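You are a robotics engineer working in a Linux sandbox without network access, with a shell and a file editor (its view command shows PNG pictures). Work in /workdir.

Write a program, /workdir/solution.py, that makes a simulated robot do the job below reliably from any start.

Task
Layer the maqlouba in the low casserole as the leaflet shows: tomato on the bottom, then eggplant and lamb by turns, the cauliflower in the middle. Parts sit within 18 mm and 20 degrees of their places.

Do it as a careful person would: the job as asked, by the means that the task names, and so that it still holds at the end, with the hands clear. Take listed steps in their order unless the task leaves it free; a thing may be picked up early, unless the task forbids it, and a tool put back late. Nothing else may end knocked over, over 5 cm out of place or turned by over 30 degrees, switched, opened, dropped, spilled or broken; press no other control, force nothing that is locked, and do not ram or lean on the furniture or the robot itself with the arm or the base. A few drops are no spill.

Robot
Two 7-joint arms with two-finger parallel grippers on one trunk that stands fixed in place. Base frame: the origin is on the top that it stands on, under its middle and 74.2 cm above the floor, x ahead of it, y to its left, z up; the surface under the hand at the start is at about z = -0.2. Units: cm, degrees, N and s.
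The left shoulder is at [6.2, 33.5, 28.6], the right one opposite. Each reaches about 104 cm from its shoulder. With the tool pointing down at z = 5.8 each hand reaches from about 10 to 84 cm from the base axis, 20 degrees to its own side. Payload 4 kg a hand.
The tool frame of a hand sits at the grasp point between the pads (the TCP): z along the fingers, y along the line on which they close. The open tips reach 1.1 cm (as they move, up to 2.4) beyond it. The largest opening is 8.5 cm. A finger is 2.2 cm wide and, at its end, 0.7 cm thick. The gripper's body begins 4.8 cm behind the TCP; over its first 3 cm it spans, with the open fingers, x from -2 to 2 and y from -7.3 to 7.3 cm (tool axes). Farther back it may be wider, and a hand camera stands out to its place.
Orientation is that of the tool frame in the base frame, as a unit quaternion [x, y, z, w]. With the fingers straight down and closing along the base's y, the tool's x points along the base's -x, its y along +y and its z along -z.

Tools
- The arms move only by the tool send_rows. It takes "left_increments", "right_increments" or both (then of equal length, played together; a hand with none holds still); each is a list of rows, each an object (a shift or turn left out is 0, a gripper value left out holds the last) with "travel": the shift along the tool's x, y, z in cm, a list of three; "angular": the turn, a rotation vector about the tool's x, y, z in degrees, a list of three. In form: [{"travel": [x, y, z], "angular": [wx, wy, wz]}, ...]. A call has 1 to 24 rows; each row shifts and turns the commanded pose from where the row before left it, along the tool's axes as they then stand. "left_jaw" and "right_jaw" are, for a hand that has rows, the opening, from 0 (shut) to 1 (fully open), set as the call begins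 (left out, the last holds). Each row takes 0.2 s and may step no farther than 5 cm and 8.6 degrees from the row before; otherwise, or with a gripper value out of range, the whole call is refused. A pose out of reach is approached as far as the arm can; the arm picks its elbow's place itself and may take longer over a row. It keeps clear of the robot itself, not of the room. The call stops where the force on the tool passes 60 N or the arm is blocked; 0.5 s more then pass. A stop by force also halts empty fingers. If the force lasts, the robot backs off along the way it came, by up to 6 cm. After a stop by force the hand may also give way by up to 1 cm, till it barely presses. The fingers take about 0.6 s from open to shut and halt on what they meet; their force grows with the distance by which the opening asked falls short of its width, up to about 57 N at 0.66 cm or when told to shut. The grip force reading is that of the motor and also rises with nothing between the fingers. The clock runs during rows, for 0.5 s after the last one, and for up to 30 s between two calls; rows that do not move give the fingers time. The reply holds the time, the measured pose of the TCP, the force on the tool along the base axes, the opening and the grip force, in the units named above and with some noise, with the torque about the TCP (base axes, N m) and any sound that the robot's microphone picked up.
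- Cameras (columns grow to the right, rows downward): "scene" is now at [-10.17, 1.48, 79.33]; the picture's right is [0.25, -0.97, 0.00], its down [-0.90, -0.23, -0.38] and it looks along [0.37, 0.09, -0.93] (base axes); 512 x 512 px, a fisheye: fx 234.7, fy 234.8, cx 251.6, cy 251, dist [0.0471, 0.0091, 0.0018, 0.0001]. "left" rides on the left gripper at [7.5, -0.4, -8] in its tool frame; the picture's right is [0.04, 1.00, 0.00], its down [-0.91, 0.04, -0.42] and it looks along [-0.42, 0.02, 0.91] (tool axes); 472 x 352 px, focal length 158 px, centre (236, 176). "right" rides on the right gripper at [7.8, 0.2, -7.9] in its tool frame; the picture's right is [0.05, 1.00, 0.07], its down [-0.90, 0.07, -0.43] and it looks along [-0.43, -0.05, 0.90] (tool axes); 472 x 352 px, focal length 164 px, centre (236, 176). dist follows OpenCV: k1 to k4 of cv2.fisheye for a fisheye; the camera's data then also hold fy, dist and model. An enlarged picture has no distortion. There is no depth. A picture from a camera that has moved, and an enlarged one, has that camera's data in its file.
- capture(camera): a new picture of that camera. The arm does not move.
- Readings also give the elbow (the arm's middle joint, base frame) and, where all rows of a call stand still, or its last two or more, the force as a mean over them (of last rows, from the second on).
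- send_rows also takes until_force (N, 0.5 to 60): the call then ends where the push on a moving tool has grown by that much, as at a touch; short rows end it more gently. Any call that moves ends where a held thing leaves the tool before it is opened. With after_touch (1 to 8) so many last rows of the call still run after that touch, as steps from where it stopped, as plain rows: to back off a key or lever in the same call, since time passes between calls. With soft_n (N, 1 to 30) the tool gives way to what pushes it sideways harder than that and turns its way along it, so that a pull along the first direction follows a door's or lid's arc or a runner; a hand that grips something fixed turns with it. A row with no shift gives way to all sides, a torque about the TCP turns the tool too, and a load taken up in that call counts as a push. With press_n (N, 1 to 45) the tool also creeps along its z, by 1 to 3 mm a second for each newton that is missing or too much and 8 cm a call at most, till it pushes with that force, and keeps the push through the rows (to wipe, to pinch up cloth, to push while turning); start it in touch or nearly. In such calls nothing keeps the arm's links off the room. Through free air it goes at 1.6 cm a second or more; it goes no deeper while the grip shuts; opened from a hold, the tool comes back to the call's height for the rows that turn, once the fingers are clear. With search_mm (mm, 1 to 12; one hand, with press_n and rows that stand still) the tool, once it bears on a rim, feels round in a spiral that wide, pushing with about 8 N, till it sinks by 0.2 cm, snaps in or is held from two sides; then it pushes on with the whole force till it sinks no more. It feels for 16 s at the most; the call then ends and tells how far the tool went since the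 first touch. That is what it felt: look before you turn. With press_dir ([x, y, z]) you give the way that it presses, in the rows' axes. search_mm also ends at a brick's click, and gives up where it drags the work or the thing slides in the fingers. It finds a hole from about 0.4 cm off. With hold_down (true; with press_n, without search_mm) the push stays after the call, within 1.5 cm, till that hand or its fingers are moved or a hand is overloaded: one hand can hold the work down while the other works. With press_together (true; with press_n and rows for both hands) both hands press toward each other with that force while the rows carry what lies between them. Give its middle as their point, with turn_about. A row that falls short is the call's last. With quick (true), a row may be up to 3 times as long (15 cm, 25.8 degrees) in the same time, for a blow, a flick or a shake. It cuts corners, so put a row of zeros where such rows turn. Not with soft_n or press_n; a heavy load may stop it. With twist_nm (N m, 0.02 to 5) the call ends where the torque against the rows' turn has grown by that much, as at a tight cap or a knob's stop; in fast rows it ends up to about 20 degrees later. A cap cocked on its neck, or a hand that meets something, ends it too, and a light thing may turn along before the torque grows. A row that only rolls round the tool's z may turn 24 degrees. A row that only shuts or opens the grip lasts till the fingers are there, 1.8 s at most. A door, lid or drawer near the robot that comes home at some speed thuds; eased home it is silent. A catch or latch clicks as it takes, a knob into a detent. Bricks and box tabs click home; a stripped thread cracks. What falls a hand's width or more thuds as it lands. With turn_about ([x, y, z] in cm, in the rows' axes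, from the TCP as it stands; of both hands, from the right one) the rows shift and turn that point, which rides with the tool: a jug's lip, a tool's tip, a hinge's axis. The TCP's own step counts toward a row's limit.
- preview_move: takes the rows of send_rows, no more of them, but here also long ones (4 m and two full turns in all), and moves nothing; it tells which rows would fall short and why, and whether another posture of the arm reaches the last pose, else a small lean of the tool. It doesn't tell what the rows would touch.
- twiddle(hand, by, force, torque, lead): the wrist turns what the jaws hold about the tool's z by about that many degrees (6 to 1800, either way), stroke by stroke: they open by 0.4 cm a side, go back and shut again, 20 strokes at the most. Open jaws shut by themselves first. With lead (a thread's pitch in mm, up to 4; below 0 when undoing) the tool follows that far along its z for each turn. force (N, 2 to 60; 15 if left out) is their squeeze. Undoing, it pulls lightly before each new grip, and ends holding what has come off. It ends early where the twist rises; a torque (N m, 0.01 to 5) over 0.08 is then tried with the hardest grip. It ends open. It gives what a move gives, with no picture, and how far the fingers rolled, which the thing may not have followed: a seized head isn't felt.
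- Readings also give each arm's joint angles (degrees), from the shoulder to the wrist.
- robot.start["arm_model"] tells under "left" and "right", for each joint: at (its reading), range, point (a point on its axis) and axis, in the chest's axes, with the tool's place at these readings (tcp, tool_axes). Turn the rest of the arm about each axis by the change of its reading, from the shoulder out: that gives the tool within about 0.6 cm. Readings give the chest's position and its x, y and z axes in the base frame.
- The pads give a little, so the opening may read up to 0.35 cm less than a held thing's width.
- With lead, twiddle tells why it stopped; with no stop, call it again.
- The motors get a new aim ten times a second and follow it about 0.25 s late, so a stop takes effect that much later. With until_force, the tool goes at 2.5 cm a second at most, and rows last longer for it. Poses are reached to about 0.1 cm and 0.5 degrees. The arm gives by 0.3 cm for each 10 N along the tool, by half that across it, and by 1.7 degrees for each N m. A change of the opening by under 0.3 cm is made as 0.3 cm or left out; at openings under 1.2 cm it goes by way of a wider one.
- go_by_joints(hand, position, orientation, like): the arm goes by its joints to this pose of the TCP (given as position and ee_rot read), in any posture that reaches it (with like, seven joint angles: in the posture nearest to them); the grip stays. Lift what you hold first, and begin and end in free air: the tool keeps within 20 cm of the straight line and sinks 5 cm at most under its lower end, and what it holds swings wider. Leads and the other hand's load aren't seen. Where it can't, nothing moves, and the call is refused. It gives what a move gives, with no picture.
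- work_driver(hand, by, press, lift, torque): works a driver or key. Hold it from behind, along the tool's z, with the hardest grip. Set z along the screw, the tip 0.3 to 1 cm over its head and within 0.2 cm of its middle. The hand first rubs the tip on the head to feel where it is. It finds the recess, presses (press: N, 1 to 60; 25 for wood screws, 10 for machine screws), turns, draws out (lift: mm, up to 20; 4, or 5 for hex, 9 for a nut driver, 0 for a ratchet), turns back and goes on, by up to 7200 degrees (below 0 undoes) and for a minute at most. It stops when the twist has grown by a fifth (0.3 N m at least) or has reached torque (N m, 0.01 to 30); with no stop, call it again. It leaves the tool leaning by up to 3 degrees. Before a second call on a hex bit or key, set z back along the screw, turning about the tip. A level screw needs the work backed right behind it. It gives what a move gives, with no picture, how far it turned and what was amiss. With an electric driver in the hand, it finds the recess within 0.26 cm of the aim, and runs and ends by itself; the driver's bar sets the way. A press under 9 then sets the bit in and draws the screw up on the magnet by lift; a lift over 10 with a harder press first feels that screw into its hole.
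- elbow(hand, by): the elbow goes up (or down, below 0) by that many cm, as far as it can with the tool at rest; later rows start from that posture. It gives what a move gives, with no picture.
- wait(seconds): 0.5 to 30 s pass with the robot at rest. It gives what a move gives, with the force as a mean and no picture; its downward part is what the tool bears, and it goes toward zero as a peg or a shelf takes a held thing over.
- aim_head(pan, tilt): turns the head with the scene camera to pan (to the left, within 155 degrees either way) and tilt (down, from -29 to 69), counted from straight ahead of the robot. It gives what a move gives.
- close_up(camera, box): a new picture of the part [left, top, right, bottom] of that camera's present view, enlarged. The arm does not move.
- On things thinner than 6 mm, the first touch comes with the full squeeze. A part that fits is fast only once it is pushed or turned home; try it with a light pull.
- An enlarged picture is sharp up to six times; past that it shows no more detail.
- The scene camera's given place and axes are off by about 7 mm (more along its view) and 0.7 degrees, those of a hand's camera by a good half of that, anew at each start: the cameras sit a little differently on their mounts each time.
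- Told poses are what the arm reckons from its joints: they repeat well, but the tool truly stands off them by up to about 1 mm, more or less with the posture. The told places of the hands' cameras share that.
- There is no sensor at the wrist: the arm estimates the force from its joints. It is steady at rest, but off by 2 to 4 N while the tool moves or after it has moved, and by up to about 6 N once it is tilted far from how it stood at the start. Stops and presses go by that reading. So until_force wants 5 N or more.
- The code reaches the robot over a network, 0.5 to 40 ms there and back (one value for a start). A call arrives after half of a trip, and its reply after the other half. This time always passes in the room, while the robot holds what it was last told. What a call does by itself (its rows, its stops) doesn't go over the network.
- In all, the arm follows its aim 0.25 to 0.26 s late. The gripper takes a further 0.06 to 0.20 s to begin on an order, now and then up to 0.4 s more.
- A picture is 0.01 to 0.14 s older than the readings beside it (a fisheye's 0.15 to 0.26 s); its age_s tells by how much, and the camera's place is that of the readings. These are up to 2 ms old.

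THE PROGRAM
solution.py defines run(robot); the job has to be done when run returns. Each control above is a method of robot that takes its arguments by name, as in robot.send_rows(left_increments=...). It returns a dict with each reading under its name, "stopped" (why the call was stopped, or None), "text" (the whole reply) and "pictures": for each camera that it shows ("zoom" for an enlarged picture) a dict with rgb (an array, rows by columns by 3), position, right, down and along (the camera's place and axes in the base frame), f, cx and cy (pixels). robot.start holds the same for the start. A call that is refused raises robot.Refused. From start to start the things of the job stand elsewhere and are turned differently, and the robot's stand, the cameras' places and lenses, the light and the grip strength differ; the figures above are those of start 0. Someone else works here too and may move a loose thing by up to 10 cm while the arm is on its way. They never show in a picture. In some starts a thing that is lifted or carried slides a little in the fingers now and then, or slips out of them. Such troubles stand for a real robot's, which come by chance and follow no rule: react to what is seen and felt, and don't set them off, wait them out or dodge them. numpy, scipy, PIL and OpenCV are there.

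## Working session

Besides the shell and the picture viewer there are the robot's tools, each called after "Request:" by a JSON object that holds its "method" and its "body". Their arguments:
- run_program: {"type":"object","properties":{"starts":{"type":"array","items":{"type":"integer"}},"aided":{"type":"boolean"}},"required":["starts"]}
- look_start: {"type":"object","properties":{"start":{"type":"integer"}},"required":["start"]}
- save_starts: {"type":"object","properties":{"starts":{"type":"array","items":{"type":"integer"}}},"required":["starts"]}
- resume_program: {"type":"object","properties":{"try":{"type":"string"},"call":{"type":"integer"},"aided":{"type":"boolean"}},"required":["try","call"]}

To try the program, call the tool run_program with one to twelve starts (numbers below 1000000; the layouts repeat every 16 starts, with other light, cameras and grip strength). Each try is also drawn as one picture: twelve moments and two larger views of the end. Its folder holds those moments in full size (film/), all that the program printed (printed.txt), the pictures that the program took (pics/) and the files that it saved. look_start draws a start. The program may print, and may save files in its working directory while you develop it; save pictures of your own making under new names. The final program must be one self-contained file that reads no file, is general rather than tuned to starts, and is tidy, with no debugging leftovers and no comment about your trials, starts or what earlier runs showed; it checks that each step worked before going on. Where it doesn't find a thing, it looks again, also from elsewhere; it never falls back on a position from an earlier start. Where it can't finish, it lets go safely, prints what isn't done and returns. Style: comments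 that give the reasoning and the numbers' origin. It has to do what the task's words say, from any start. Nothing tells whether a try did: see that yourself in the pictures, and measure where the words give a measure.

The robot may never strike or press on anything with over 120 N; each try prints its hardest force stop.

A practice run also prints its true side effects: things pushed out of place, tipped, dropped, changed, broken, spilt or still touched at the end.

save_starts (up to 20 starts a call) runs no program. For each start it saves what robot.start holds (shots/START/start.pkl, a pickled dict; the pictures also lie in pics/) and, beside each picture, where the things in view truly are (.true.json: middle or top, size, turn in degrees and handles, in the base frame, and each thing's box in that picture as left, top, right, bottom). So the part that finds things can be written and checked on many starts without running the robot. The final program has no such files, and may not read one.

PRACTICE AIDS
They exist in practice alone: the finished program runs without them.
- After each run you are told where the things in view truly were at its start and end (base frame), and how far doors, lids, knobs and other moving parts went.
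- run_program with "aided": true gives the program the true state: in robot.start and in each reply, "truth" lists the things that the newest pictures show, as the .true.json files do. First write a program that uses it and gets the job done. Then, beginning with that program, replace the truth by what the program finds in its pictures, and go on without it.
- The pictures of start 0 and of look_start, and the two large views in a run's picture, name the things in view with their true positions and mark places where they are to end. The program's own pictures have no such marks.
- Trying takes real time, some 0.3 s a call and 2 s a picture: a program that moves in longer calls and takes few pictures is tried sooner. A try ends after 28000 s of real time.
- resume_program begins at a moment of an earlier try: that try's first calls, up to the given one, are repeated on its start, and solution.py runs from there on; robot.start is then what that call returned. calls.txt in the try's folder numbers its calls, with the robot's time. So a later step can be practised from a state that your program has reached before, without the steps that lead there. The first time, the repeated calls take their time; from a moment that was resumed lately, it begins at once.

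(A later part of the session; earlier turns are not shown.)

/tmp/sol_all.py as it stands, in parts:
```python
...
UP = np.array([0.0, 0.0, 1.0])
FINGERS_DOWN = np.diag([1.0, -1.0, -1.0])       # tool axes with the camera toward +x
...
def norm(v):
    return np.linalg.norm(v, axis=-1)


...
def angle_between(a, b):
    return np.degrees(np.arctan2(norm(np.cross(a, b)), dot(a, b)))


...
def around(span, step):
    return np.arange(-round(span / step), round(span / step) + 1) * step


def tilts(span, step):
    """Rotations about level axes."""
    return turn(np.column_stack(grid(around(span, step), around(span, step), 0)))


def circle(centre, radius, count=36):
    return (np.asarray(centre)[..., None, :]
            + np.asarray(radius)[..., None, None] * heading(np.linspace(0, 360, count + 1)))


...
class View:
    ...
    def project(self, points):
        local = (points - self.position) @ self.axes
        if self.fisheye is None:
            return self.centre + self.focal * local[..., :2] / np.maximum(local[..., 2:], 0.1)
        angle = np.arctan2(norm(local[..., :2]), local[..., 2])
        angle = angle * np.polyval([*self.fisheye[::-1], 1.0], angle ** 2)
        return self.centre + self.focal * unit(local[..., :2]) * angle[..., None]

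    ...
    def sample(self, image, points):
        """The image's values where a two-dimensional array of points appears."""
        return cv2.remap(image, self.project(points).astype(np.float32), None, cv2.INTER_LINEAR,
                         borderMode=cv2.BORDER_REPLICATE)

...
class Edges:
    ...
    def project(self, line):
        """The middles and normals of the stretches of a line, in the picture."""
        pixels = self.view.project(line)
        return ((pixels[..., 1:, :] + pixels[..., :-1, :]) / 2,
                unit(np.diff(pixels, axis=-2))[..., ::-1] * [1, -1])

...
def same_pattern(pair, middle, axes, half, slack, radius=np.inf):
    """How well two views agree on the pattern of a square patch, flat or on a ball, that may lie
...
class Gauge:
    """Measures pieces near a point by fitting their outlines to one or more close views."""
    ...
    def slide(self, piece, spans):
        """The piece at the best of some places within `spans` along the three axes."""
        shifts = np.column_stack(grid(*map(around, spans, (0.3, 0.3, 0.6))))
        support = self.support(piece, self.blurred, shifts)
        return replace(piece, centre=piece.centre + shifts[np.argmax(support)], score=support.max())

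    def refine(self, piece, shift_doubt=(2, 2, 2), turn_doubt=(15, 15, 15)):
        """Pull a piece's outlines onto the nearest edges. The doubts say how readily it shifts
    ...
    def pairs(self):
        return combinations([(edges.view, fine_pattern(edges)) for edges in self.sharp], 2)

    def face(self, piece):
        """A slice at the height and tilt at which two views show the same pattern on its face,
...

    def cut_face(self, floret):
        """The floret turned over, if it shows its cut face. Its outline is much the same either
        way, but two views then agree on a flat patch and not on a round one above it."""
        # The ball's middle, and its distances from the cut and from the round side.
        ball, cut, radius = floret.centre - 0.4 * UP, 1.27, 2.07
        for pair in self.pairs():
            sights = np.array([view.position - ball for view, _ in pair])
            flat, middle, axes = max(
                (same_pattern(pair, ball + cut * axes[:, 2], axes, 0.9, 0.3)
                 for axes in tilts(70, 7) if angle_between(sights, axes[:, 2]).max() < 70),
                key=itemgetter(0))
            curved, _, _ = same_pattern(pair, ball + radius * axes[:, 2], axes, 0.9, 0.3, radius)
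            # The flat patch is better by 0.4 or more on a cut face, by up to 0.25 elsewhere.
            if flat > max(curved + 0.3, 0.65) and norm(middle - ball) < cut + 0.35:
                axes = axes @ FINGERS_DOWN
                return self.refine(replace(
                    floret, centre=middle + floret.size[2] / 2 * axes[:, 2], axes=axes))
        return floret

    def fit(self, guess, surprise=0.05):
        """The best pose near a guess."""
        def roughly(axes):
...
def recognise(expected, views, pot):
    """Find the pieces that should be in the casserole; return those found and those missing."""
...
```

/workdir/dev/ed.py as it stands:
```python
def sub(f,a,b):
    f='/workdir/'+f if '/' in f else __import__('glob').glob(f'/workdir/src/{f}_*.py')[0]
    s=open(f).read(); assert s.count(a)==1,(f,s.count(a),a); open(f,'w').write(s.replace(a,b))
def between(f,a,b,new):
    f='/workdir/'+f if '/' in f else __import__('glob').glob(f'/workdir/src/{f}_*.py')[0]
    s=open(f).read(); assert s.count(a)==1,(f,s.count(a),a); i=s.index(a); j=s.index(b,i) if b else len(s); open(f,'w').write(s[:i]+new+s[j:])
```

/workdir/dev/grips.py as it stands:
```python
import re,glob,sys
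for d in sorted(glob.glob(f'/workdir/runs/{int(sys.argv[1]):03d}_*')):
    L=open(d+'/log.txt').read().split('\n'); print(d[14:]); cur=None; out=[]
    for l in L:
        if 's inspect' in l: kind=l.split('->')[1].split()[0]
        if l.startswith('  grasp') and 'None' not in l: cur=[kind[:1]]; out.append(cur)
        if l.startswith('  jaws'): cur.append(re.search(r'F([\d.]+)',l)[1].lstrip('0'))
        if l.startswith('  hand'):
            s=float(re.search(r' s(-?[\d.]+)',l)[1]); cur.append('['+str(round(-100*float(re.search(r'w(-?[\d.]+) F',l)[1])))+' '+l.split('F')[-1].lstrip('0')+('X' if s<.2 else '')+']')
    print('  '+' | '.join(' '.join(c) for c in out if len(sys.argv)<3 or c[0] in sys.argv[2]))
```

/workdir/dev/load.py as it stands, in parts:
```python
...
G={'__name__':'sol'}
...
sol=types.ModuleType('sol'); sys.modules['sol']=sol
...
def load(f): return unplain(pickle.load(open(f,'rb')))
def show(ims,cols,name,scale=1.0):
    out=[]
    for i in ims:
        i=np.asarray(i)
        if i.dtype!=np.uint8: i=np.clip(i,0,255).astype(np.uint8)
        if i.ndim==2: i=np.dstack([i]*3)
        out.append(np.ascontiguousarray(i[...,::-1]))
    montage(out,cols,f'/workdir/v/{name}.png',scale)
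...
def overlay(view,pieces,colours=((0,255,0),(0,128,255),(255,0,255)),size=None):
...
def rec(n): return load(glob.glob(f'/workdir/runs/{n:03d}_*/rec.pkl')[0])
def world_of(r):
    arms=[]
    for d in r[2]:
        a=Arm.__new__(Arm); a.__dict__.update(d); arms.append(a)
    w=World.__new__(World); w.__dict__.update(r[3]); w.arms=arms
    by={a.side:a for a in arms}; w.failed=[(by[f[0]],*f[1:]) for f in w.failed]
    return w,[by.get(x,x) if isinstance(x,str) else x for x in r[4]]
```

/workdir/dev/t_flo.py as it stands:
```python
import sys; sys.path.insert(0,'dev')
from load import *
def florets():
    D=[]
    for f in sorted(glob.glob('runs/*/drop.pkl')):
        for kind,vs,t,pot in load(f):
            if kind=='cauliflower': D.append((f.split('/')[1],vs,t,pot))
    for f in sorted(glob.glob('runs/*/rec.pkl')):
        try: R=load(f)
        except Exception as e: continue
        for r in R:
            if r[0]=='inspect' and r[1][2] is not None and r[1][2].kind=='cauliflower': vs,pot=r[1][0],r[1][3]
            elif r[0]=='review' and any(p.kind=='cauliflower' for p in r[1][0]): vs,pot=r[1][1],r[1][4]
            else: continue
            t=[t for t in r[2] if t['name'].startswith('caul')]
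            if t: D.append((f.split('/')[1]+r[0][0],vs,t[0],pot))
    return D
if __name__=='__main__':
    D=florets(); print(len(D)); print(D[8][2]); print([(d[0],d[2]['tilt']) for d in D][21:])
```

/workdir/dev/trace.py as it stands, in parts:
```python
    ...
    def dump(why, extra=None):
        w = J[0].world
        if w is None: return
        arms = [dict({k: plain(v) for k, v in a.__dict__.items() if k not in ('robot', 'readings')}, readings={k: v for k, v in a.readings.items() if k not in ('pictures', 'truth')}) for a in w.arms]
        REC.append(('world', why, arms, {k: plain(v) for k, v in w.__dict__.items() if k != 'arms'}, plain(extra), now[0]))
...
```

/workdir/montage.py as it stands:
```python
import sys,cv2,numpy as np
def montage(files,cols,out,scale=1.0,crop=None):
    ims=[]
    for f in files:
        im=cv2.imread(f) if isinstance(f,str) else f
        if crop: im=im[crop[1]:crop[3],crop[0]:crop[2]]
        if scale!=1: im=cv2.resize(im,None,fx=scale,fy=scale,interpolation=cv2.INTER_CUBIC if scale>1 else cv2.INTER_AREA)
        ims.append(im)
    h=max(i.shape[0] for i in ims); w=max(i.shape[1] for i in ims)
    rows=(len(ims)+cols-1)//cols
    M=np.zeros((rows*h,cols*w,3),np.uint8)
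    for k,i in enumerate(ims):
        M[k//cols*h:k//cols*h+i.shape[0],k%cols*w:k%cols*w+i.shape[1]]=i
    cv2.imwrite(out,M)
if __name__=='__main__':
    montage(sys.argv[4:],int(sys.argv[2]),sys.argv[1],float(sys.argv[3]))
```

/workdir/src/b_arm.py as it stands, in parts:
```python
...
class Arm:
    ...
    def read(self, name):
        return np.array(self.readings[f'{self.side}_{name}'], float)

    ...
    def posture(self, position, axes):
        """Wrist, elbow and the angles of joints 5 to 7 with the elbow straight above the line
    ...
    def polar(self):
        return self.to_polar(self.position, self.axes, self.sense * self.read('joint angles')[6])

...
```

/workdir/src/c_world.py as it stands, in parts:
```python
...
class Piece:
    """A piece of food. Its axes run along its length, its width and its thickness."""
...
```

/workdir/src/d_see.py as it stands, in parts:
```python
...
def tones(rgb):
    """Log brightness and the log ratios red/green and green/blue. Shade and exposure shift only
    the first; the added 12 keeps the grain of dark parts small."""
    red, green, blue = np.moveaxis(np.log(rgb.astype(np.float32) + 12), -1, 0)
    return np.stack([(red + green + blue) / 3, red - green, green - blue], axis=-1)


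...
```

```bash
cd /workdir && for s in 10 13; do grep -m1 -B5 -A5 "in row 1 " runs/039_start$s/log.txt | cut -c1-150; echo; done; grep -m1 -B4 -A2 "in row 1 " runs/039_start11/log.txt | cut -c1-150; echo; grep -B5 -A2 "F7.6" runs/039_start6/log.txt | cut -c1-150; echo; grep -A14 "^260s" runs/039_start13/log.txt | cut -c1-150; python dev/grips.py 39 t
```

```text
  touched, left 0.28 [ 0.5 -1.   4.4]
  review 2 t0.1/70 t0.1/62  | toma [ 51.14 -22.64   0.95] t0 s0.62 ledge err [ 0.04 -0.04  0.15] T0
247s inspect right toma [ 57.65 -68.28   1.97] 2 -> toma [ 58.76 -69.07   0.53] t0 s0.77 err [ 0.06 -0.07  0.13] T0
  grasp c0.31 w5.0 o6.8 lean15 dir0 held[0.06 0.   2.04] j[-19.  46. 105.]
  near [-0.07  0.01  0.  ] s0.79
   STOP stopped in row 1 (right hand): the held thing left the tool; the commanded pose is now the measured one
  jaws 4.66 -> 4.76 F1.4 [ 1.3 -1.3  1.9]
   STOP stopped in row 1 (right hand): the held thing left the tool; the commanded pose is now the measured one
   in  pick right 16
Trying again: stopped in row 1 (right hand): the held thing left the tool; the commanded pose is now the measured one.
  hand d[-0.11 -0.02 -0.02] r[-0.  0.  0.] toma [ 58.8  -69.16  11.11] t0 s0.74 err [-0.    0.04  0.21] T0 w-0.20 F1.2

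stock Leaflet(foot=array([ 50.47, -15.8 ,  -0.76]), backward=np.int64(-2)) [-45.18  55.38] t(32,-42)75 t(11,-24)74 t(41,-40)73 t(23,-42)73 t(12,-48)72
126s inspect right toma [ 40.92 -40.19   1.25] 2 -> toma [ 41.06 -39.94   1.07] t0 s0.81 ledge err [ 0.16 -0.04  0.07] T0
  grasp c0.00 w5.3 o7.1 lean0 dir-150 held[-0.   -0.    1.69] j[  0.  21. -49.]
  near [-0.11  0.11 -0.  ] s0.80
  jaws 4.95 -> 5.08 F0.9 [-0.6 -2.5 -3.2]
   STOP stopped in row 1 (right hand): the held thing left the tool; the commanded pose is now the measured one
   in  pick right 4
Trying again: stopped in row 1 (right hand): the held thing left the tool; the commanded pose is now the measured one.
  hand d[-0.07  0.01 -0.16] r[0. 1. 0.] toma [ 40.94 -39.9   11.25] t1 s0.77 ledge err [0.04 0.   0.15] T0 w-0.17 F0.3
  release c0.45 [ 32.53 -15.25   1.77] lean1 j[  3.  15. -93.]
  hand d[ 0.1  -0.05 -0.07] r[ 0.  0. -0.] toma [ 32.57 -15.24  11.32] t0 s0.73 ledge err [ 0.07 -0.04  0.22] T1 w-0.17 F0.6

  jaws 4.23 -> 4.21 F0.1 [0.2 1.6 2.2]
  jaws 4.14 -> 4.12 F0.0 [0.1 1.6 2.3]
  jaws 4.05 -> 4.12 F0.1 [0.1 1.5 2.3]
  jaws 3.95 -> 4.00 F0.3 [-0.8  1.5  2.5]
   STOP stopped in row 1 (right hand): the held thing left the tool; the commanded pose is now the measured one
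  jaws 3.86 -> 4.00 F2.7 [-0.5  1.4  2.3]
  hand d[-0.07 -0.02 -0.12] r[ 0. -0. -0.] lamb [ 17.55 -10.94  10.6 ] t0 s0.51 err [0.05 0.06 0.1 ] T0 w-0.10 F2.4

  review 2 t0.3/71 t0.2/33 t0.2/23 t0.2/21 t0.3/34 t0.3/25 e0.3/74 e0.2/70 e0.4/66 l0.3/52 l0.2/57 t0.2/28 l0.3/48  | lamb [36.52 -1.07  2.71] t0 s0.4
910s inspect left caul [28.74 39.41  0.62] 2 -> caul [28.86 39.5   1.09] t0 s0.44 ledge err [ 0.26 -0.1   0.19] T0
  grasp c1.14 w4.2 o6.0 lean22 dir-160 held[0.  0.  1.4] j[51. 25. -9.]
  near [-0.2   0.12 -0.  ] s0.48
  jaws 4.12 -> 4.16 F0.3 [ 0.2 -2.1  2.1]
  jaws 4.02 -> 4.00 F7.6 [ 0.6 -2.3  2. ]
  hand d[ 0.   -0.01  0.  ] r[ 0.  0. -0.] caul [28.87 39.5  11.88] t0 s0.19 ledge err [ 0.17 -0.1   0.18] T0 w-0.10 F7.9
  release c1.67 [32.51  2.69  4.23] lean13 j[-3. 49.  8.]

260s inspect right toma [ 18.18 -59.88   1.25] 2 -> toma [ 17.59 -59.48   1.28] t28 s0.56 err [ 0.09 -0.08  0.38] T28
  grasp c3.63 w5.3 o7.1 lean11 dir-81 held[0.74 0.   1.87] j[-50.  15.  14.]
  near [ 0.15  0.01 -0.  ] s0.73
  jaws 4.95 -> 4.91 F0.3 [-1.3 -1.5  1.2]
  jaws 4.74 -> 4.75 F0.9 [-1.4 -1.5  0.9]
  hand d[-0.52  0.04  0.21] r[ 0. -0. -0.] toma [ 15.18 -59.55  10.72] t28 s0.21 err [0.88 0.05 0.72] T18 w-0.50 F1.0
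  release c1.26 [ 33.58 -21.16   2.12] lean38 j[-47.  44.  12.]
  hand d[-0.33 -0.03 -0.61] r[ 0. -4. -0.] toma [ 33.71 -21.58  11.53] t4 s0.42 err [-0.89  1.72  0.63] T10 w-0.50 F0.8
  release c0.18 [ 33.67 -21.34   2.02] lean34 j[-48.  40.  14.]
   STOP stopped in row 16 (right hand): the held thing left the tool; the commanded pose is now the measured one
  touched, left 0.31 [-2.5 -1.3  2.4]
  review 2 t0.2/80 t0.3/75 t0.2/73 t1.9/76!  | toma [ 34.57 -23.4    0.54] t0 s0.76 err [0.07 0.   0.34] T0
  locate_pot False Pot(rim=array([ 32.48, -15.17,   7.28]), scale=np.float64(0.9533704104878864), far_handle=np.float64(11.25))
  review 3 t0.2/79 t0.3/77 t0.2/74 t1.9/73!  | toma [ 34.55 -23.43   0.35] t0 s0.73 err [ 0.05 -0.03  0.15] T0
  grasp c0.40 w5.3 o7.1 lean15 dir10 held[ 0.06 -0.    1.96] j[-35.  24.  33.]
039_start10
  t 1.9 [24 1.7] [24 1.9] | t 2.6 [28 2.5] [28 1.5] | t 1.4 [20 1.2] [20 1.6] | t 2.0 [24 1.6] [24 1.7] | t 2.6 [24 1.6] [24 2.0] | t 1.9 [28 1.8] [28 2.2] | t 1.8 [20 2.2] [20 2.0]
039_start11
  t 2.1 [20 2.7] [20 2.6] | t 3.6 [26 3.3] [26 3.1] | t 2.6 [20 1.7] [20 2.3] | t 3.5 [26 2.6] [26 3.0] | t 2.2 [20 2.6] [20 1.9] | t 3.0 [20 2.7] [20 2.8] | t 2.6 [20 1.8] [20 2.2]
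039_start13
  t .9 [17 .3] [17 .6] | t 1.4 [28 .6] [28 .8] | t 1.4 [28 .7] [28 .8] | t .3 .9 [50 1.0] [50 .8] | t 1.3 [28 .9] | t .8 2.5 [36 1.2] [36 1.3] | t .4 1.4 [36 1.2] [36 1.6] | t .7 [28 .9] [28 .9]
039_start2
  t 2.3 [18 2.6] [18 2.1] | t 2.1 [18 1.8] [18 2.4] | t 2.3 [18 2.6] [18 1.6] | t 2.2 [18 2.2] [18 2.4] | t 2.5 [18 2.3] [18 2.3] | t 2.0 [18 1.3] [18 2.1] | t 1.7 [18 1.9] [18 2.2]
039_start29
  t 1.0 [25 .7] [25 .8] | t 1.0 [28 1.4] [28 1.1] | t 1.2 [28 .9] [28 .7] | t .1 .6 [47 .4] | t 1.0 1.2 [38 .5] [38 1.2] | t 1.3 2.5 [63 1.6] [63 1.6] | t 1.7 [41 .9] [41 .7] | t 1.3 [28 1.0] [28 1.0]
039_start4
  t 1.7 [30 1.7] [30 2.0] | t 1.6 [30 1.3] [30 1.3] | t 2.3 [34 1.1] [34 1.4] | t 2.1 [34 1.4] [34 1.6] | t 1.4 [34 .9] [34 1.2] | t 2.5 [34 1.8] [34 1.7] | t 1.9 [30 1.3] [30 1.6]
039_start6
  t 1.3 [26 .6] [26 .8] | t .5 1.0 [34 .8] [34 1.5] | t .0 .1 .0 .2 .3 | t 1.3 [26 2.4] [26 .8] | t 1.6 [26 1.1] [26 .6] | t 1.5 [26 1.2] [26 1.2] | t 1.5 [26 .8] [29 .1] | t 1.0 1.6 [34 1.1] [34 .1] | t 1.0 [26 1.2] [26 .7]
039_start9
  t 1.9 [22 1.5] [22 1.7] | t 3.5 [29 2.8] [29 2.3] | t 3.1 [29 2.5] [29 2.6] | t 2.6 [29 2.5] [29 2.5] | t 3.1 [29 3.2] [29 2.3] | t 3.5 [37 3.3] [37 3.1] | t 1.8 [22 1.9] [24 1.3]
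```

```bash
cd /workdir/dev; python - <<'E'
from load import *
import sol
R=load('/workdir/runs/039_start13/rec.pkl'); ims=[]
rv=[r for r in R if r[0]=='review'][-2:]
old=sol.same_pattern
def sp(*a):
    r=old(*a)
    if len(a)==6: print('  curved',r[0],'flat best',max(L,key=itemgetter(0))[:2], angle_between(a[2][:,2],UP)); L.clear()
    else: L.append(r)
    return r
L=[]; sol.same_pattern=sp
for r in rv:
    e,views,m,res,pot=r[1]
    f=[p for p in res[0] if p.kind=='cauliflower'][0]; print(f.centre,f.tilt,[ (t['centre'],t['tilt']) for t in r[2] if 'caul' in t['name']],[v.position for v in views])
    recognise(e,views,m)
for v in views:
    c=v.project(f.centre).astype(int); ims.append(cv2.resize(v.rgb[max(c[1]-90,0):c[1]+90,c[0]-90:c[0]+90],(300,300)))
for r in R:
    if r[0]=='hand' and r[1][5]<0.92: ims.append(overlay(r[1][0][0],[r[1][1],r[1][2]],size=300))
    if r[0]=='near' and r[1][1].tilt>10: ims.append(overlay(r[1][0][0],[r[1][1]],size=300))
show(ims,3,'a')
E
```

```text
[ 32.26 -15.34   2.06] 145.00421337430802 [([32.2, -15.1, 2.4], 0)] [array([ 29.33, -20.55,  24.23]), array([ 40.5 , -11.2 ,  24.11])]
  curved 0.4211651086807251 flat best (0.7854350805282593, array([ 32.19, -14.57,   3.55])) 35.0
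[ 32.23 -15.34   2.02] 145.006767641794 [([32.2, -15.1, 2.4], 0)] [array([ 29.33, -20.55,  24.23]), array([ 40.5 , -11.2 ,  24.11]), array([ 19.17, -14.79,  24.18])]
  curved 0.4175722599029541 flat best (0.900968074798584, array([ 37.81, -12.55,   2.32])) 35.0
```

View /workdir/v/a.png

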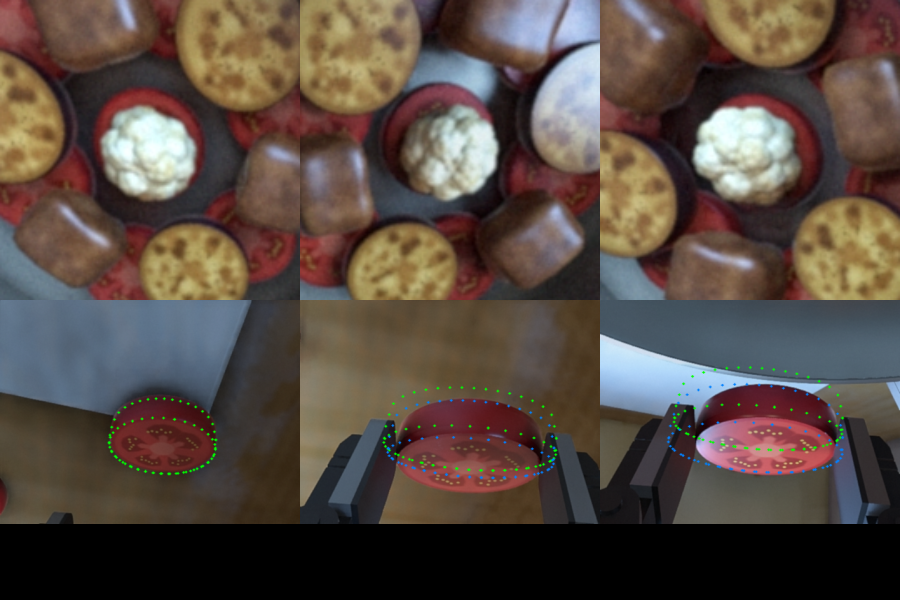

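```bash
cd /workdir; python - <<'E'
import json,glob,collections
T=collections.defaultdict(list)
for d in glob.glob('shots/*'):
    seen={}
    for f in glob.glob(d+'/pics/*.true.json'):
        j=json.load(open(f)); j=j if isinstance(j,list) else j.get('things',j)
        for t in j:
            if 'tilt' in t and 'centre' in t: seen[(t['name'].split()[0],tuple(t['centre']))]=t['tilt']
    for (k,c),v in seen.items(): T[k].append((v,d[6:]))
for k in ('tomato','eggplant','lamb','cauliflower'): print(k,len(T[k]),sum(v>9 for v,_ in T[k]),sorted(T[k])[::-1][:14])
E
cat dev/t_flo7.py; cat dev/x_drop.py | head -50
```

```text
tomato 705 40 [(29, '2077'), (29, '2045'), (29, '2029'), (29, '2013'), (29, '13'), (22, '500010'), (22, '42'), (22, '26'), (22, '2074'), (22, '2058'), (22, '2042'), (22, '2026'), (22, '2010'), (22, '10')]
eggplant 312 38 [(25, '32'), (25, '2064'), (25, '2048'), (25, '2032'), (25, '2016'), (25, '2000'), (25, '16'), (25, '0'), (17, '9'), (17, '2073'), (17, '2057'), (17, '2041'), (17, '2025'), (17, '2009')]
lamb 312 8 [(80, '5'), (80, '37'), (80, '21'), (80, '2069'), (80, '2037'), (80, '2021'), (80, '2005'), (24, '2053'), (4, '2040'), (3, '8'), (0, '9'), (0, '9'), (0, '9'), (0, '8')]
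cauliflower 104 0 [(0, '9'), (0, '8'), (0, '7'), (0, '6'), (0, '500010'), (0, '5'), (0, '42'), (0, '4'), (0, '37'), (0, '32'), (0, '3'), (0, '26'), (0, '21'), (0, '2079')]
import sys; sys.path.insert(0,'dev')
from t_flo import *
import sol
D=florets(); sp=sol.same_pattern; L=[]
def f(*a,**k):
    r=sp(*a,**k); L.append((r[0],len(a)>5)); return r
sol.same_pattern=f
E=[];M=[];S=[]
for name,vs,t,pot in D:
  for sub in ([vs[:2]]*(len(vs)>2)+[vs]):
    c=np.array(t['centre']); L.clear(); p=Gauge(sub,c).fit(Piece('cauliflower',pot.scale,c+[.3,-.4,.5]))
    m=[];b=0
    for s,k in L:
        if k: m.append((b-s,b)); b=0
        else: b=max(b,s)
    if t['tilt']>5 or p.tilt>5: print(name,len(sub),t['tilt'],round(p.tilt),p.centre-c,f'{p.score:.2f}',np.array(max(m)))
    else: E.append(p.centre-c); M.append(max(m)); S.append(p.score)
E=np.array(E); print(E.mean(0),E.std(0),E.min(0),E.max(0),np.array(sorted(M))[-8:].T,np.sort(S)[:5])


import pickle, sys
def plan_release(*a): return Release(0, None, None)
def run(robot):
    def plain(o):
        if isinstance(o, (View, Piece, Pot, Leaflet)): return dict({k: plain(v) for k, v in o.__dict__.items()}, cls=type(o).__name__)
        if isinstance(o, (list, tuple)): return [plain(v) for v in o]
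        return o
    sys.stdout = open('log.txt', 'w', buffering=1); np.set_printoptions(suppress=True, precision=2)
    job = Job(robot); job.prepare(); w = job.world; REC = []; rng = np.random.default_rng(int(w.pot.rim[0] * 100))
    for kind, n in (('cauliflower', 7), ('lamb', 5)):
        g = job.likeliest(kind); home = g.centre.copy()
        for i in range(n):
            try:
                arm = job.arm_for(g.centre); pt = at_height(g.centre, w.pot.table + 2)
                vs = [job.look(arm, pt)]; vs.append(job.look(arm, pt, vs)); vs.append(job.look(arm, pt, vs))
                ts = [t for t in robot.capture(camera=arm.side)['truth'] if t['name'].startswith(kind)]
                t = min(ts, key=lambda t: norm(pt - t['centre']))
                p = Gauge(vs[:2], pt).fit(Piece(kind, w.pot.scale, at_height(np.array(t['centre']), pt[2])))
                print(kind, t['centre'], t['size'], 'T', t['tilt'], t['yaw'], '| e', p.centre - t['centre'], f't{p.tilt:.0f} s{p.score:.2f}')
                REC.append((kind, plain(vs), t, plain(w.pot)))
                if i == n - 1: break
                w.outside = [q for q in w.outside if level_distance(q.centre, p.centre) > 3.2] + [p]
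                job.pick(arm, p)
                h = w.travel_height(arm); d = heading(rng.uniform(0, 360))
                arm.go(arm.line(at_height(arm.position, h))); arm.go(arm.line(at_height(home - 6 * d, h)))
                arm.follow(arm.line(at_height(home + 3 * d, h), step=3), 7.5); arm.held = None
                robot.wait(seconds=1); arm.go(arm.line(at_height(home, 24)))
                ts = [t for t in robot.capture(camera=arm.side)['truth'] if t['name'].startswith(kind)]
                g = Piece(kind, 1, np.array(min(ts, key=lambda t: norm(home - t['centre']))['centre']))
            except (Setback, ValueError) as e:
                print('setback', e)
                if arm.held is not None: arm.set_jaws(7.5); arm.held = None
    pickle.dump(REC, open('drop.pkl', 'wb'))
```

```bash
cd /workdir; cat dev/t_flo.py | head -20; python - <<'E'
import sys; sys.path.insert(0,'dev')
from t_flo import *
D=florets(); ims=[]
print(len(D))
for name,vs,t,pot in D:
    if t['tilt']>30:
        print(name,t['tilt'],round(t['centre'][2]-pot.table,2),end='; ')
        for v in vs[:2]:
            c=np.array(t['centre']); x,y=np.meshgrid(around(3,.05),around(3,.05)); ims.append(v.sample(v.rgb,c+np.stack([x,y,0*x],-1)))
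show(ims[:24],8,'a')
E
```

```text
import sys; sys.path.insert(0,'dev')
from load import *
def florets():
    D=[]
    for f in sorted(glob.glob('runs/*/drop.pkl')):
        for kind,vs,t,pot in load(f):
            if kind=='cauliflower': D.append((f.split('/')[1],vs,t,pot))
    for f in sorted(glob.glob('runs/*/rec.pkl')):
        try: R=load(f)
        except Exception as e: continue
        for r in R:
            if r[0]=='inspect' and r[1][2] is not None and r[1][2].kind=='cauliflower': vs,pot=r[1][0],r[1][3]
            elif r[0]=='review' and any(p.kind=='cauliflower' for p in r[1][0]): vs,pot=r[1][1],r[1][4]
            else: continue
            t=[t for t in r[2] if t['name'].startswith('caul')]
            if t: D.append((f.split('/')[1]+r[0][0],vs,t[0],pot))
    return D
if __name__=='__main__':
    D=florets(); print(len(D)); print(D[8][2]); print([(d[0],d[2]['tilt']) for d in D][21:])
121
024_start5 128 2.67; 024_start5 67 2.87; 024_start5 152 2.47; 024_start5 53 2.17; 024_start6 133 2.8; 024_start6 158 2.7; 024_start6 158 1.3; 024_start6 142 2.7; 
```

View /workdir/v/a.png

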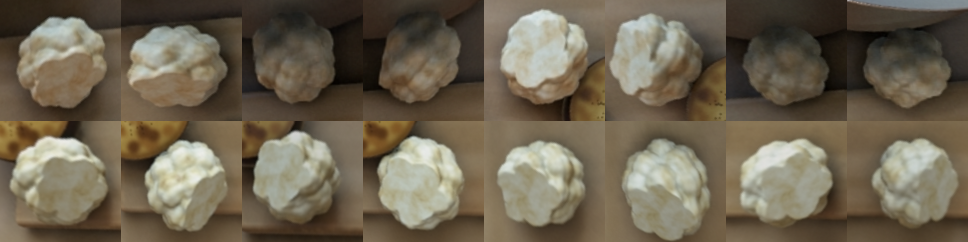

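```bash
cd /workdir; cat > dev/t_flo9.py <<'E'
import sys; sys.path.insert(0,'dev')
from t_flo import *
import os
if os.path.exists('dev/flo.pkl'): D=pickle.load(open('dev/flo.pkl','rb'))
else: D=florets(); pickle.dump(D,open('dev/flo.pkl','wb'))
rows=[]
for name,vs,t,pot in D:
    c=np.array(t['centre']); G=Gauge(vs,c)
    fl=G.refine(G.slide(Piece('cauliflower',pot.scale,c+[.3,-.4,.5]),(1.2,1.2,1.8)))
    ball,cut=fl.centre-.4*UP,1.27
    for pair in G.pairs():
        sights=np.array([v.position-ball for v,_ in pair])
        flat,mid,axes=max((same_pattern(pair,ball+cut*a[:,2],a,.9,.3) for a in tilts(70,7) if angle_between(sights,a[:,2]).max()<70),key=itemgetter(0))
        c0=same_pattern(pair,ball+2.07*axes[:,2],axes,.9,.3,2.07)[0]
        c1=max(same_pattern(pair,mid+.1*axes[:,2],t_@axes,.9,.3,2.07)[0] for t_ in tilts(14,7))
        big=max(same_pattern(pair,mid,t_@axes,1.15,.2)[0] for t_ in tilts(6,3))
        fine=max(same_pattern(pair,mid,t_@axes,.9,.2)[0] for t_ in tilts(6,2))
        x,y=np.meshgrid(around(.9,.04),around(.9,.04)); P=mid+np.stack([x,y,0*x],-1)@axes.T
        con=np.mean([np.std(np.log(v.sample(v.rgb,P).mean(-1)+10.)) for v,_ in pair])
        rows.append((name,t['tilt'],flat,c0,c1,big,fine,norm(mid-ball),con))
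pickle.dump(rows,open('dev/flo9.pkl','wb'))
print('flat c0 c1 big fine dist con')
for r in rows:
    if r[1]>90 and r[2]>.6: print(r[0],r[1],np.array(r[2:]))
print(sum(r[1]<30 for r in rows))
for r in sorted([r for r in rows if r[1]<30 and r[2]>.6 and r[7]<1.75],key=lambda r:r[3]-r[2])[:10]: print(r[0],r[1],np.array(r[2:]))
E
python dev/t_flo9.py
```

```text
flat c0 c1 big fine dist con
024_start5 128 [0.88 0.23 0.79 0.83 0.89 1.36 0.05]
024_start5 128 [0.62 0.57 0.65 0.5  0.65 1.73 0.15]
024_start5 152 [0.84 0.13 0.75 0.79 0.84 1.51 0.04]
024_start5 152 [0.93 0.57 0.84 0.92 0.93 1.39 0.05]
024_start5 152 [0.86 0.34 0.75 0.8  0.89 1.49 0.05]
024_start6 133 [0.79 0.33 0.59 0.69 0.8  1.27 0.05]
024_start6 133 [0.96 0.81 0.92 0.94 0.96 1.27 0.05]
024_start6 133 [0.8  0.3  0.68 0.72 0.81 1.25 0.05]
024_start6 158 [0.94 0.37 0.86 0.88 0.95 1.29 0.05]
024_start6 158 [0.85 0.1  0.79 0.83 0.85 1.35 0.05]
024_start6 158 [0.79 0.13 0.69 0.72 0.8  1.35 0.05]
024_start6 158 [0.92 0.41 0.76 0.88 0.94 1.38 0.05]
024_start6 158 [0.86 0.27 0.76 0.86 0.88 1.34 0.04]
024_start6 158 [0.77 0.21 0.59 0.75 0.78 1.36 0.04]
024_start6 142 [0.8  0.15 0.71 0.81 0.82 1.52 0.05]
024_start6 142 [0.97 0.84 0.91 0.92 0.97 1.47 0.05]
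024_start6 142 [0.83 0.42 0.72 0.84 0.85 1.52 0.05]
185
038_start15i 0 [0.79 0.2  0.89 0.78 0.82 1.29 0.01]
025_start12i 0 [0.84 0.24 0.9  0.66 0.84 1.26 0.16]
039_start13r 0 [0.79 0.42 0.8  0.58 0.78 1.56 0.16]
039_start13r 0 [0.79 0.42 0.81 0.58 0.78 1.53 0.16]
024_start0 0 [0.82 0.45 0.72 0.54 0.8  1.71 0.12]
039_start10i 0 [0.79 0.49 0.78 0.6  0.79 1.57 0.13]
038_start3r 0 [0.92 0.66 0.94 0.8  0.92 0.88 0.11]
038_start8i 0 [0.7  0.43 0.8  0.65 0.74 1.51 0.19]
025_start2r 0 [0.9  0.65 0.89 0.74 0.89 1.58 0.12]
023_start5 0 [0.78 0.53 0.71 0.55 0.73 1.72 0.1 ]
```

```bash
cd /workdir; python - <<'E'
import sys; sys.path.insert(0,'dev')
from ed import *
between('e','    def cut_face(self, floret):','                axes = axes @ FINGERS_DOWN','''    def cut_face(self, floret):
        """The floret turned over, if it shows its cut face. Its outline is much the same either
        way, but two views then agree better on a flat patch than on a round one, and that patch
        is evenly lit."""
        # The ball's middle, and its distances from the cut and from the round side.
        ball, cut, radius = floret.centre - 0.4 * UP, 1.27, 2.07
        for pair in self.pairs():
            sights = np.array([view.position - ball for view, _ in pair])
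            flat, middle, axes = max(
                (same_pattern(pair, ball + cut * axes[:, 2], axes, 0.9, 0.3)
                 for axes in tilts(70, 7) if angle_between(sights, axes[:, 2]).max() < 70),
                key=itemgetter(0))
            curved = max(same_pattern(pair, middle + 0.1 * axes[:, 2], tilt @ axes, 0.9, 0.3,
                                      radius)[0] for tilt in tilts(14, 7))
            patch = middle + circle(0 * UP, np.linspace(0.3, 1.0, 8)) @ axes.T
            # Brightness varies by 5 % over the cut, and by 10 to 20 % over the buds.
            uneven = np.mean([tones(view.sample(view.rgb, patch))[..., 0].std()
                              for view, _ in pair])
            if (flat > max(curved + 0.03, 0.7) and uneven < 0.075
                    and abs(norm(middle - ball) - cut) < 0.35):
''')
E
grep -n -A6 "^def tones" src/d_see.py; python - <<'E'
import sys; sys.path.insert(0,'/workdir/dev')
from load import *
D=pickle.load(open('/workdir/dev/flo.pkl','rb'))
for name,vs,t,pot in D:
  for sub in ([vs[:2]]*(len(vs)>2 and t['tilt']>30)+[vs]):
    c=np.array(t['centre']); p=Gauge(sub,c).fit(Piece('cauliflower',pot.scale,c+[.3,-.4,.5]))
    if t['tilt']>30 or p.tilt>5: print(name,len(sub),t['tilt'],round(p.tilt),end=' | ')
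E
```

```text
7:def tones(rgb):
8-    """Log brightness and the log ratios red/green and green/blue. Shade and exposure shift only
9-    the first; the added 12 keeps the grain of dark parts small."""
10-    red, green, blue = np.moveaxis(np.log(rgb.astype(np.float32) + 12), -1, 0)
11-    return np.stack([(red + green + blue) / 3, red - green, green - blue], axis=-1)
12-
13-
024_start5 2 128 131 | 024_start5 3 128 129 | 024_start5 2 67 0 | 024_start5 3 67 0 | 024_start5 2 152 152 | 024_start5 3 152 152 | 024_start5 2 53 0 | 024_start5 3 53 0 | 024_start6 2 133 127 | 024_start6 3 133 127 | 024_start6 2 158 159 | 024_start6 3 158 159 | 024_start6 2 158 160 | 024_start6 3 158 160 | 024_start6 2 142 144 | 024_start6 3 142 144 | 
```

```bash
cd /workdir; grep -B9 -A2 -m1 "short right" runs/039_start4/log.txt | cut -c1-400; grep -B4 -A6 "met something beside" runs/039_start4/log.txt | cut -c1-150; head -c 600 runs/039_start4/calls.txt; grep -n elbow runs/039_start4/calls.txt | head; python - <<'E'
import pickle,numpy as np
s=pickle.load(open('/workdir/shots/4/start.pkl','rb')); print(s['arm_model']['right']['range'],s['arm_model']['left']['range'])
import sys; sys.path.insert(0,'/workdir/dev')
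from load import *
for r in load('/workdir/runs/039_start4/rec.pkl'):
    if r[0]=='world':
        w,a=world_of(r)
        for arm in w.arms: print(r[1][:20],r[5],arm.side,arm.polar(),arm.read('joint angles'),arm.read('elbow'),arm.posture(arm.position,arm.axes)[1])
E
```

```text
431s inspect right toma [  6.48 -43.52   1.48] 2 -> toma [  6.07 -43.76  -0.01] t0 s0.74 ledge err [-0.03  0.04 -0.01] T0
  grasp c3.96 w5.6 o6.5 lean37 dir-130 held[0.72 0.   1.78] j[-20.  33.  -3.]
  near [0.   0.11 0.  ] s0.75
  jaws 5.28 -> 5.28 F1.9 [ 0.  -0.7  1.7]
  hand d[ 0.11 -0.   -0.21] r[ 0.  0. -0.] toma [  6.23 -43.9   11.76] t0 s0.54 ledge err [ 0.23 -0.1   0.16] T0 w-0.30 F1.3
  release c4.14 [ 35.55 -13.7    3.11] lean18 j[ 1. 49. -2.]
  hand d[-0.02  0.   -0.14] r[-0.  0.  0.] toma [ 35.83 -13.54  11.9 ] t20 s0.56 ledge err [0.13 0.06 0.2 ] T20 w-0.30 F1.6
  release c3.28 [ 35.54 -13.7    2.98] lean18 j[ 1. 49. -2.]
  review 2 t0.2/81 t0.2/78 t0.2/69 t0.2/69 t0.2/75 t0.4/74 t0.1/76  | toma [ 35.69 -13.49   0.52] t1 s0.76 ledge err [-0.11  0.01  0.02] T0
   short right [27.59 -6.76 13.67] [18.4   5.14 12.51] 18 [175.3 -48.6  94.5 122.5  55.   65.7 -64.8] ['right hand out of reach, approached as far as the arm can: row 10 (row 10: joint 1 at its end (1 is at the shoulder); short by 2.1 cm and 3.0 degrees)', "right joints allow a turn about the tool's z of: [110.0, -240.0]"]
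   in inspect>look travel right 44
Trying again: the arm fell short.
  grasp c1.00 w6.0 o7.8 lean31 dir-160 held[ 0.51 -0.    1.6 ] j[ 1. 35.  0.]
  near [ 0.06 -0.06  0.  ] s0.56
  touched, left 0.47 [ 0.4 -1.1  2.3]
   in  pick left 54
Trying again: a finger met something beside the eggplant.
571s inspect right eggp [ 20.49 -34.51   1.48] 2 -> eggp [ 20.34 -33.88   1.35] t0 s0.81 ledge err [0.04 0.02 0.05] T0
  grasp c2.67 w6.0 o6.9 lean30 dir-120 held[ 0.51 -0.    1.6 ] j[11. 35. -2.]
  near [ 0.07 -0.03  0.  ] s0.79
  jaws 5.87 -> 5.96 F0.9 [-0.2 -1.7 -1.7]
  jaws 5.84 -> 5.92 F1.9 [-0.2 -1.8 -1.7]
  hand d[ 0.16 -0.16 -0.17] r[-0.  1.  0.] eggp [ 20.62 -33.86  11.93] t1 s0.72 ledge err [ 0.22 -0.06  0.13] T0 w-0.12 F1.3
1 5.3 s send_rows
2 6.0 s send_rows
3 10.6 s send_rows
4 15.9 s send_rows
5 16.8 s send_rows
6 21.1 s send_rows
7 22.1 s aim_head
8 22.2 s capture
9 24.5 s close_up
10 24.5 s close_up
11 24.6 s close_up
12 24.6 s close_up
13 24.6 s close_up
14 24.6 s close_up
15 24.6 s close_up
16 24.7 s close_up
17 24.7 s close_up
18 24.7 s close_up
19 26.3 s send_rows
20 39.2 s send_rows
21 62.8 s send_rows
22 63.5 s send_rows
23 63.5 s close_up
24 67.6 s send_rows
25 67.7 s close_up
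26 71.8 s send_rows
27 71.8 s close_up
28 75.9 s send_rows
29 77.8 s elbow
30 77.8 s close_up
31 82.0 s send_rows
32 82.0 s cl29:29 77.8 s elbow
93:93 197.9 s elbow
151:151 294.1 s elbow
163:163 312.8 s elbow
172:172 325.9 s elbow
192:192 353.2 s elbow
202:202 368.4 s elbow
205:205 372.0 s elbow
212:212 385.1 s elbow
224:224 404.4 s elbow
[[-175.0, 175.0], [-126.0, 126.0], [-175.0, 175.0], [2.0, 145.0], [-175.0, 175.0], [-117.0, 117.0], [-175.0, 175.0]] [[-175.0, 175.0], [-126.0, 126.0], [-175.0, 175.0], [2.0, 145.0], [-175.0, 175.0], [-117.0, 117.0], [-175.0, 175.0]]
travel: the arm fell 482.7 left [ 19.  10.  24.   0.  -0. -45.] [ 17.8 -14.3  21.9 131.    5.9  62.3  35.4] [-3.49 36.7  69.4 ] [-2.63 31.48 69.74]
travel: the arm fell 482.7 right [31.34 41.5  14.28  0.   -0.   -7.04] [174.6 -22.5 124.7 126.1  27.1  43.9 -33.4] [ 21.7  -32.91  67.71] [ 14.22 -25.72  69.2 ]
pick: a finger met s 559.4 left [ 30.88 -69.13   5.77   0.8   30.88  -0.43] [ 72.2  34.9   4.6 132.8  -2.   43.2   3.7] [13.87 10.21 63.11] [14.59 10.44 63.04]
pick: a finger met s 559.4 right [ 30. -40.  24.   0.  -0.   0.] [ 87.3  -3.9 128.3 117.5   3.5  59.9  -0.6] [  7.51 -35.49  70.6 ] [  8.07 -34.74  70.57]
travel: the arm fell 620.1 left [30.  0. 24.  0. -0.  0.] [ 32.4   3.4  35.2 117.1  -2.6  60.1   4. ] [ 8.79 31.99 70.6 ] [ 8.7  33.   70.57]
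travel: the arm fell 620.1 right [33.39 40.19 14.51 -0.    0.   -2.95] [172.  -27.5 119.5 122.3  32.7  48.5 -35.4] [ 24.89 -34.2   66.2 ] [ 15.41 -25.04  68.81]
```

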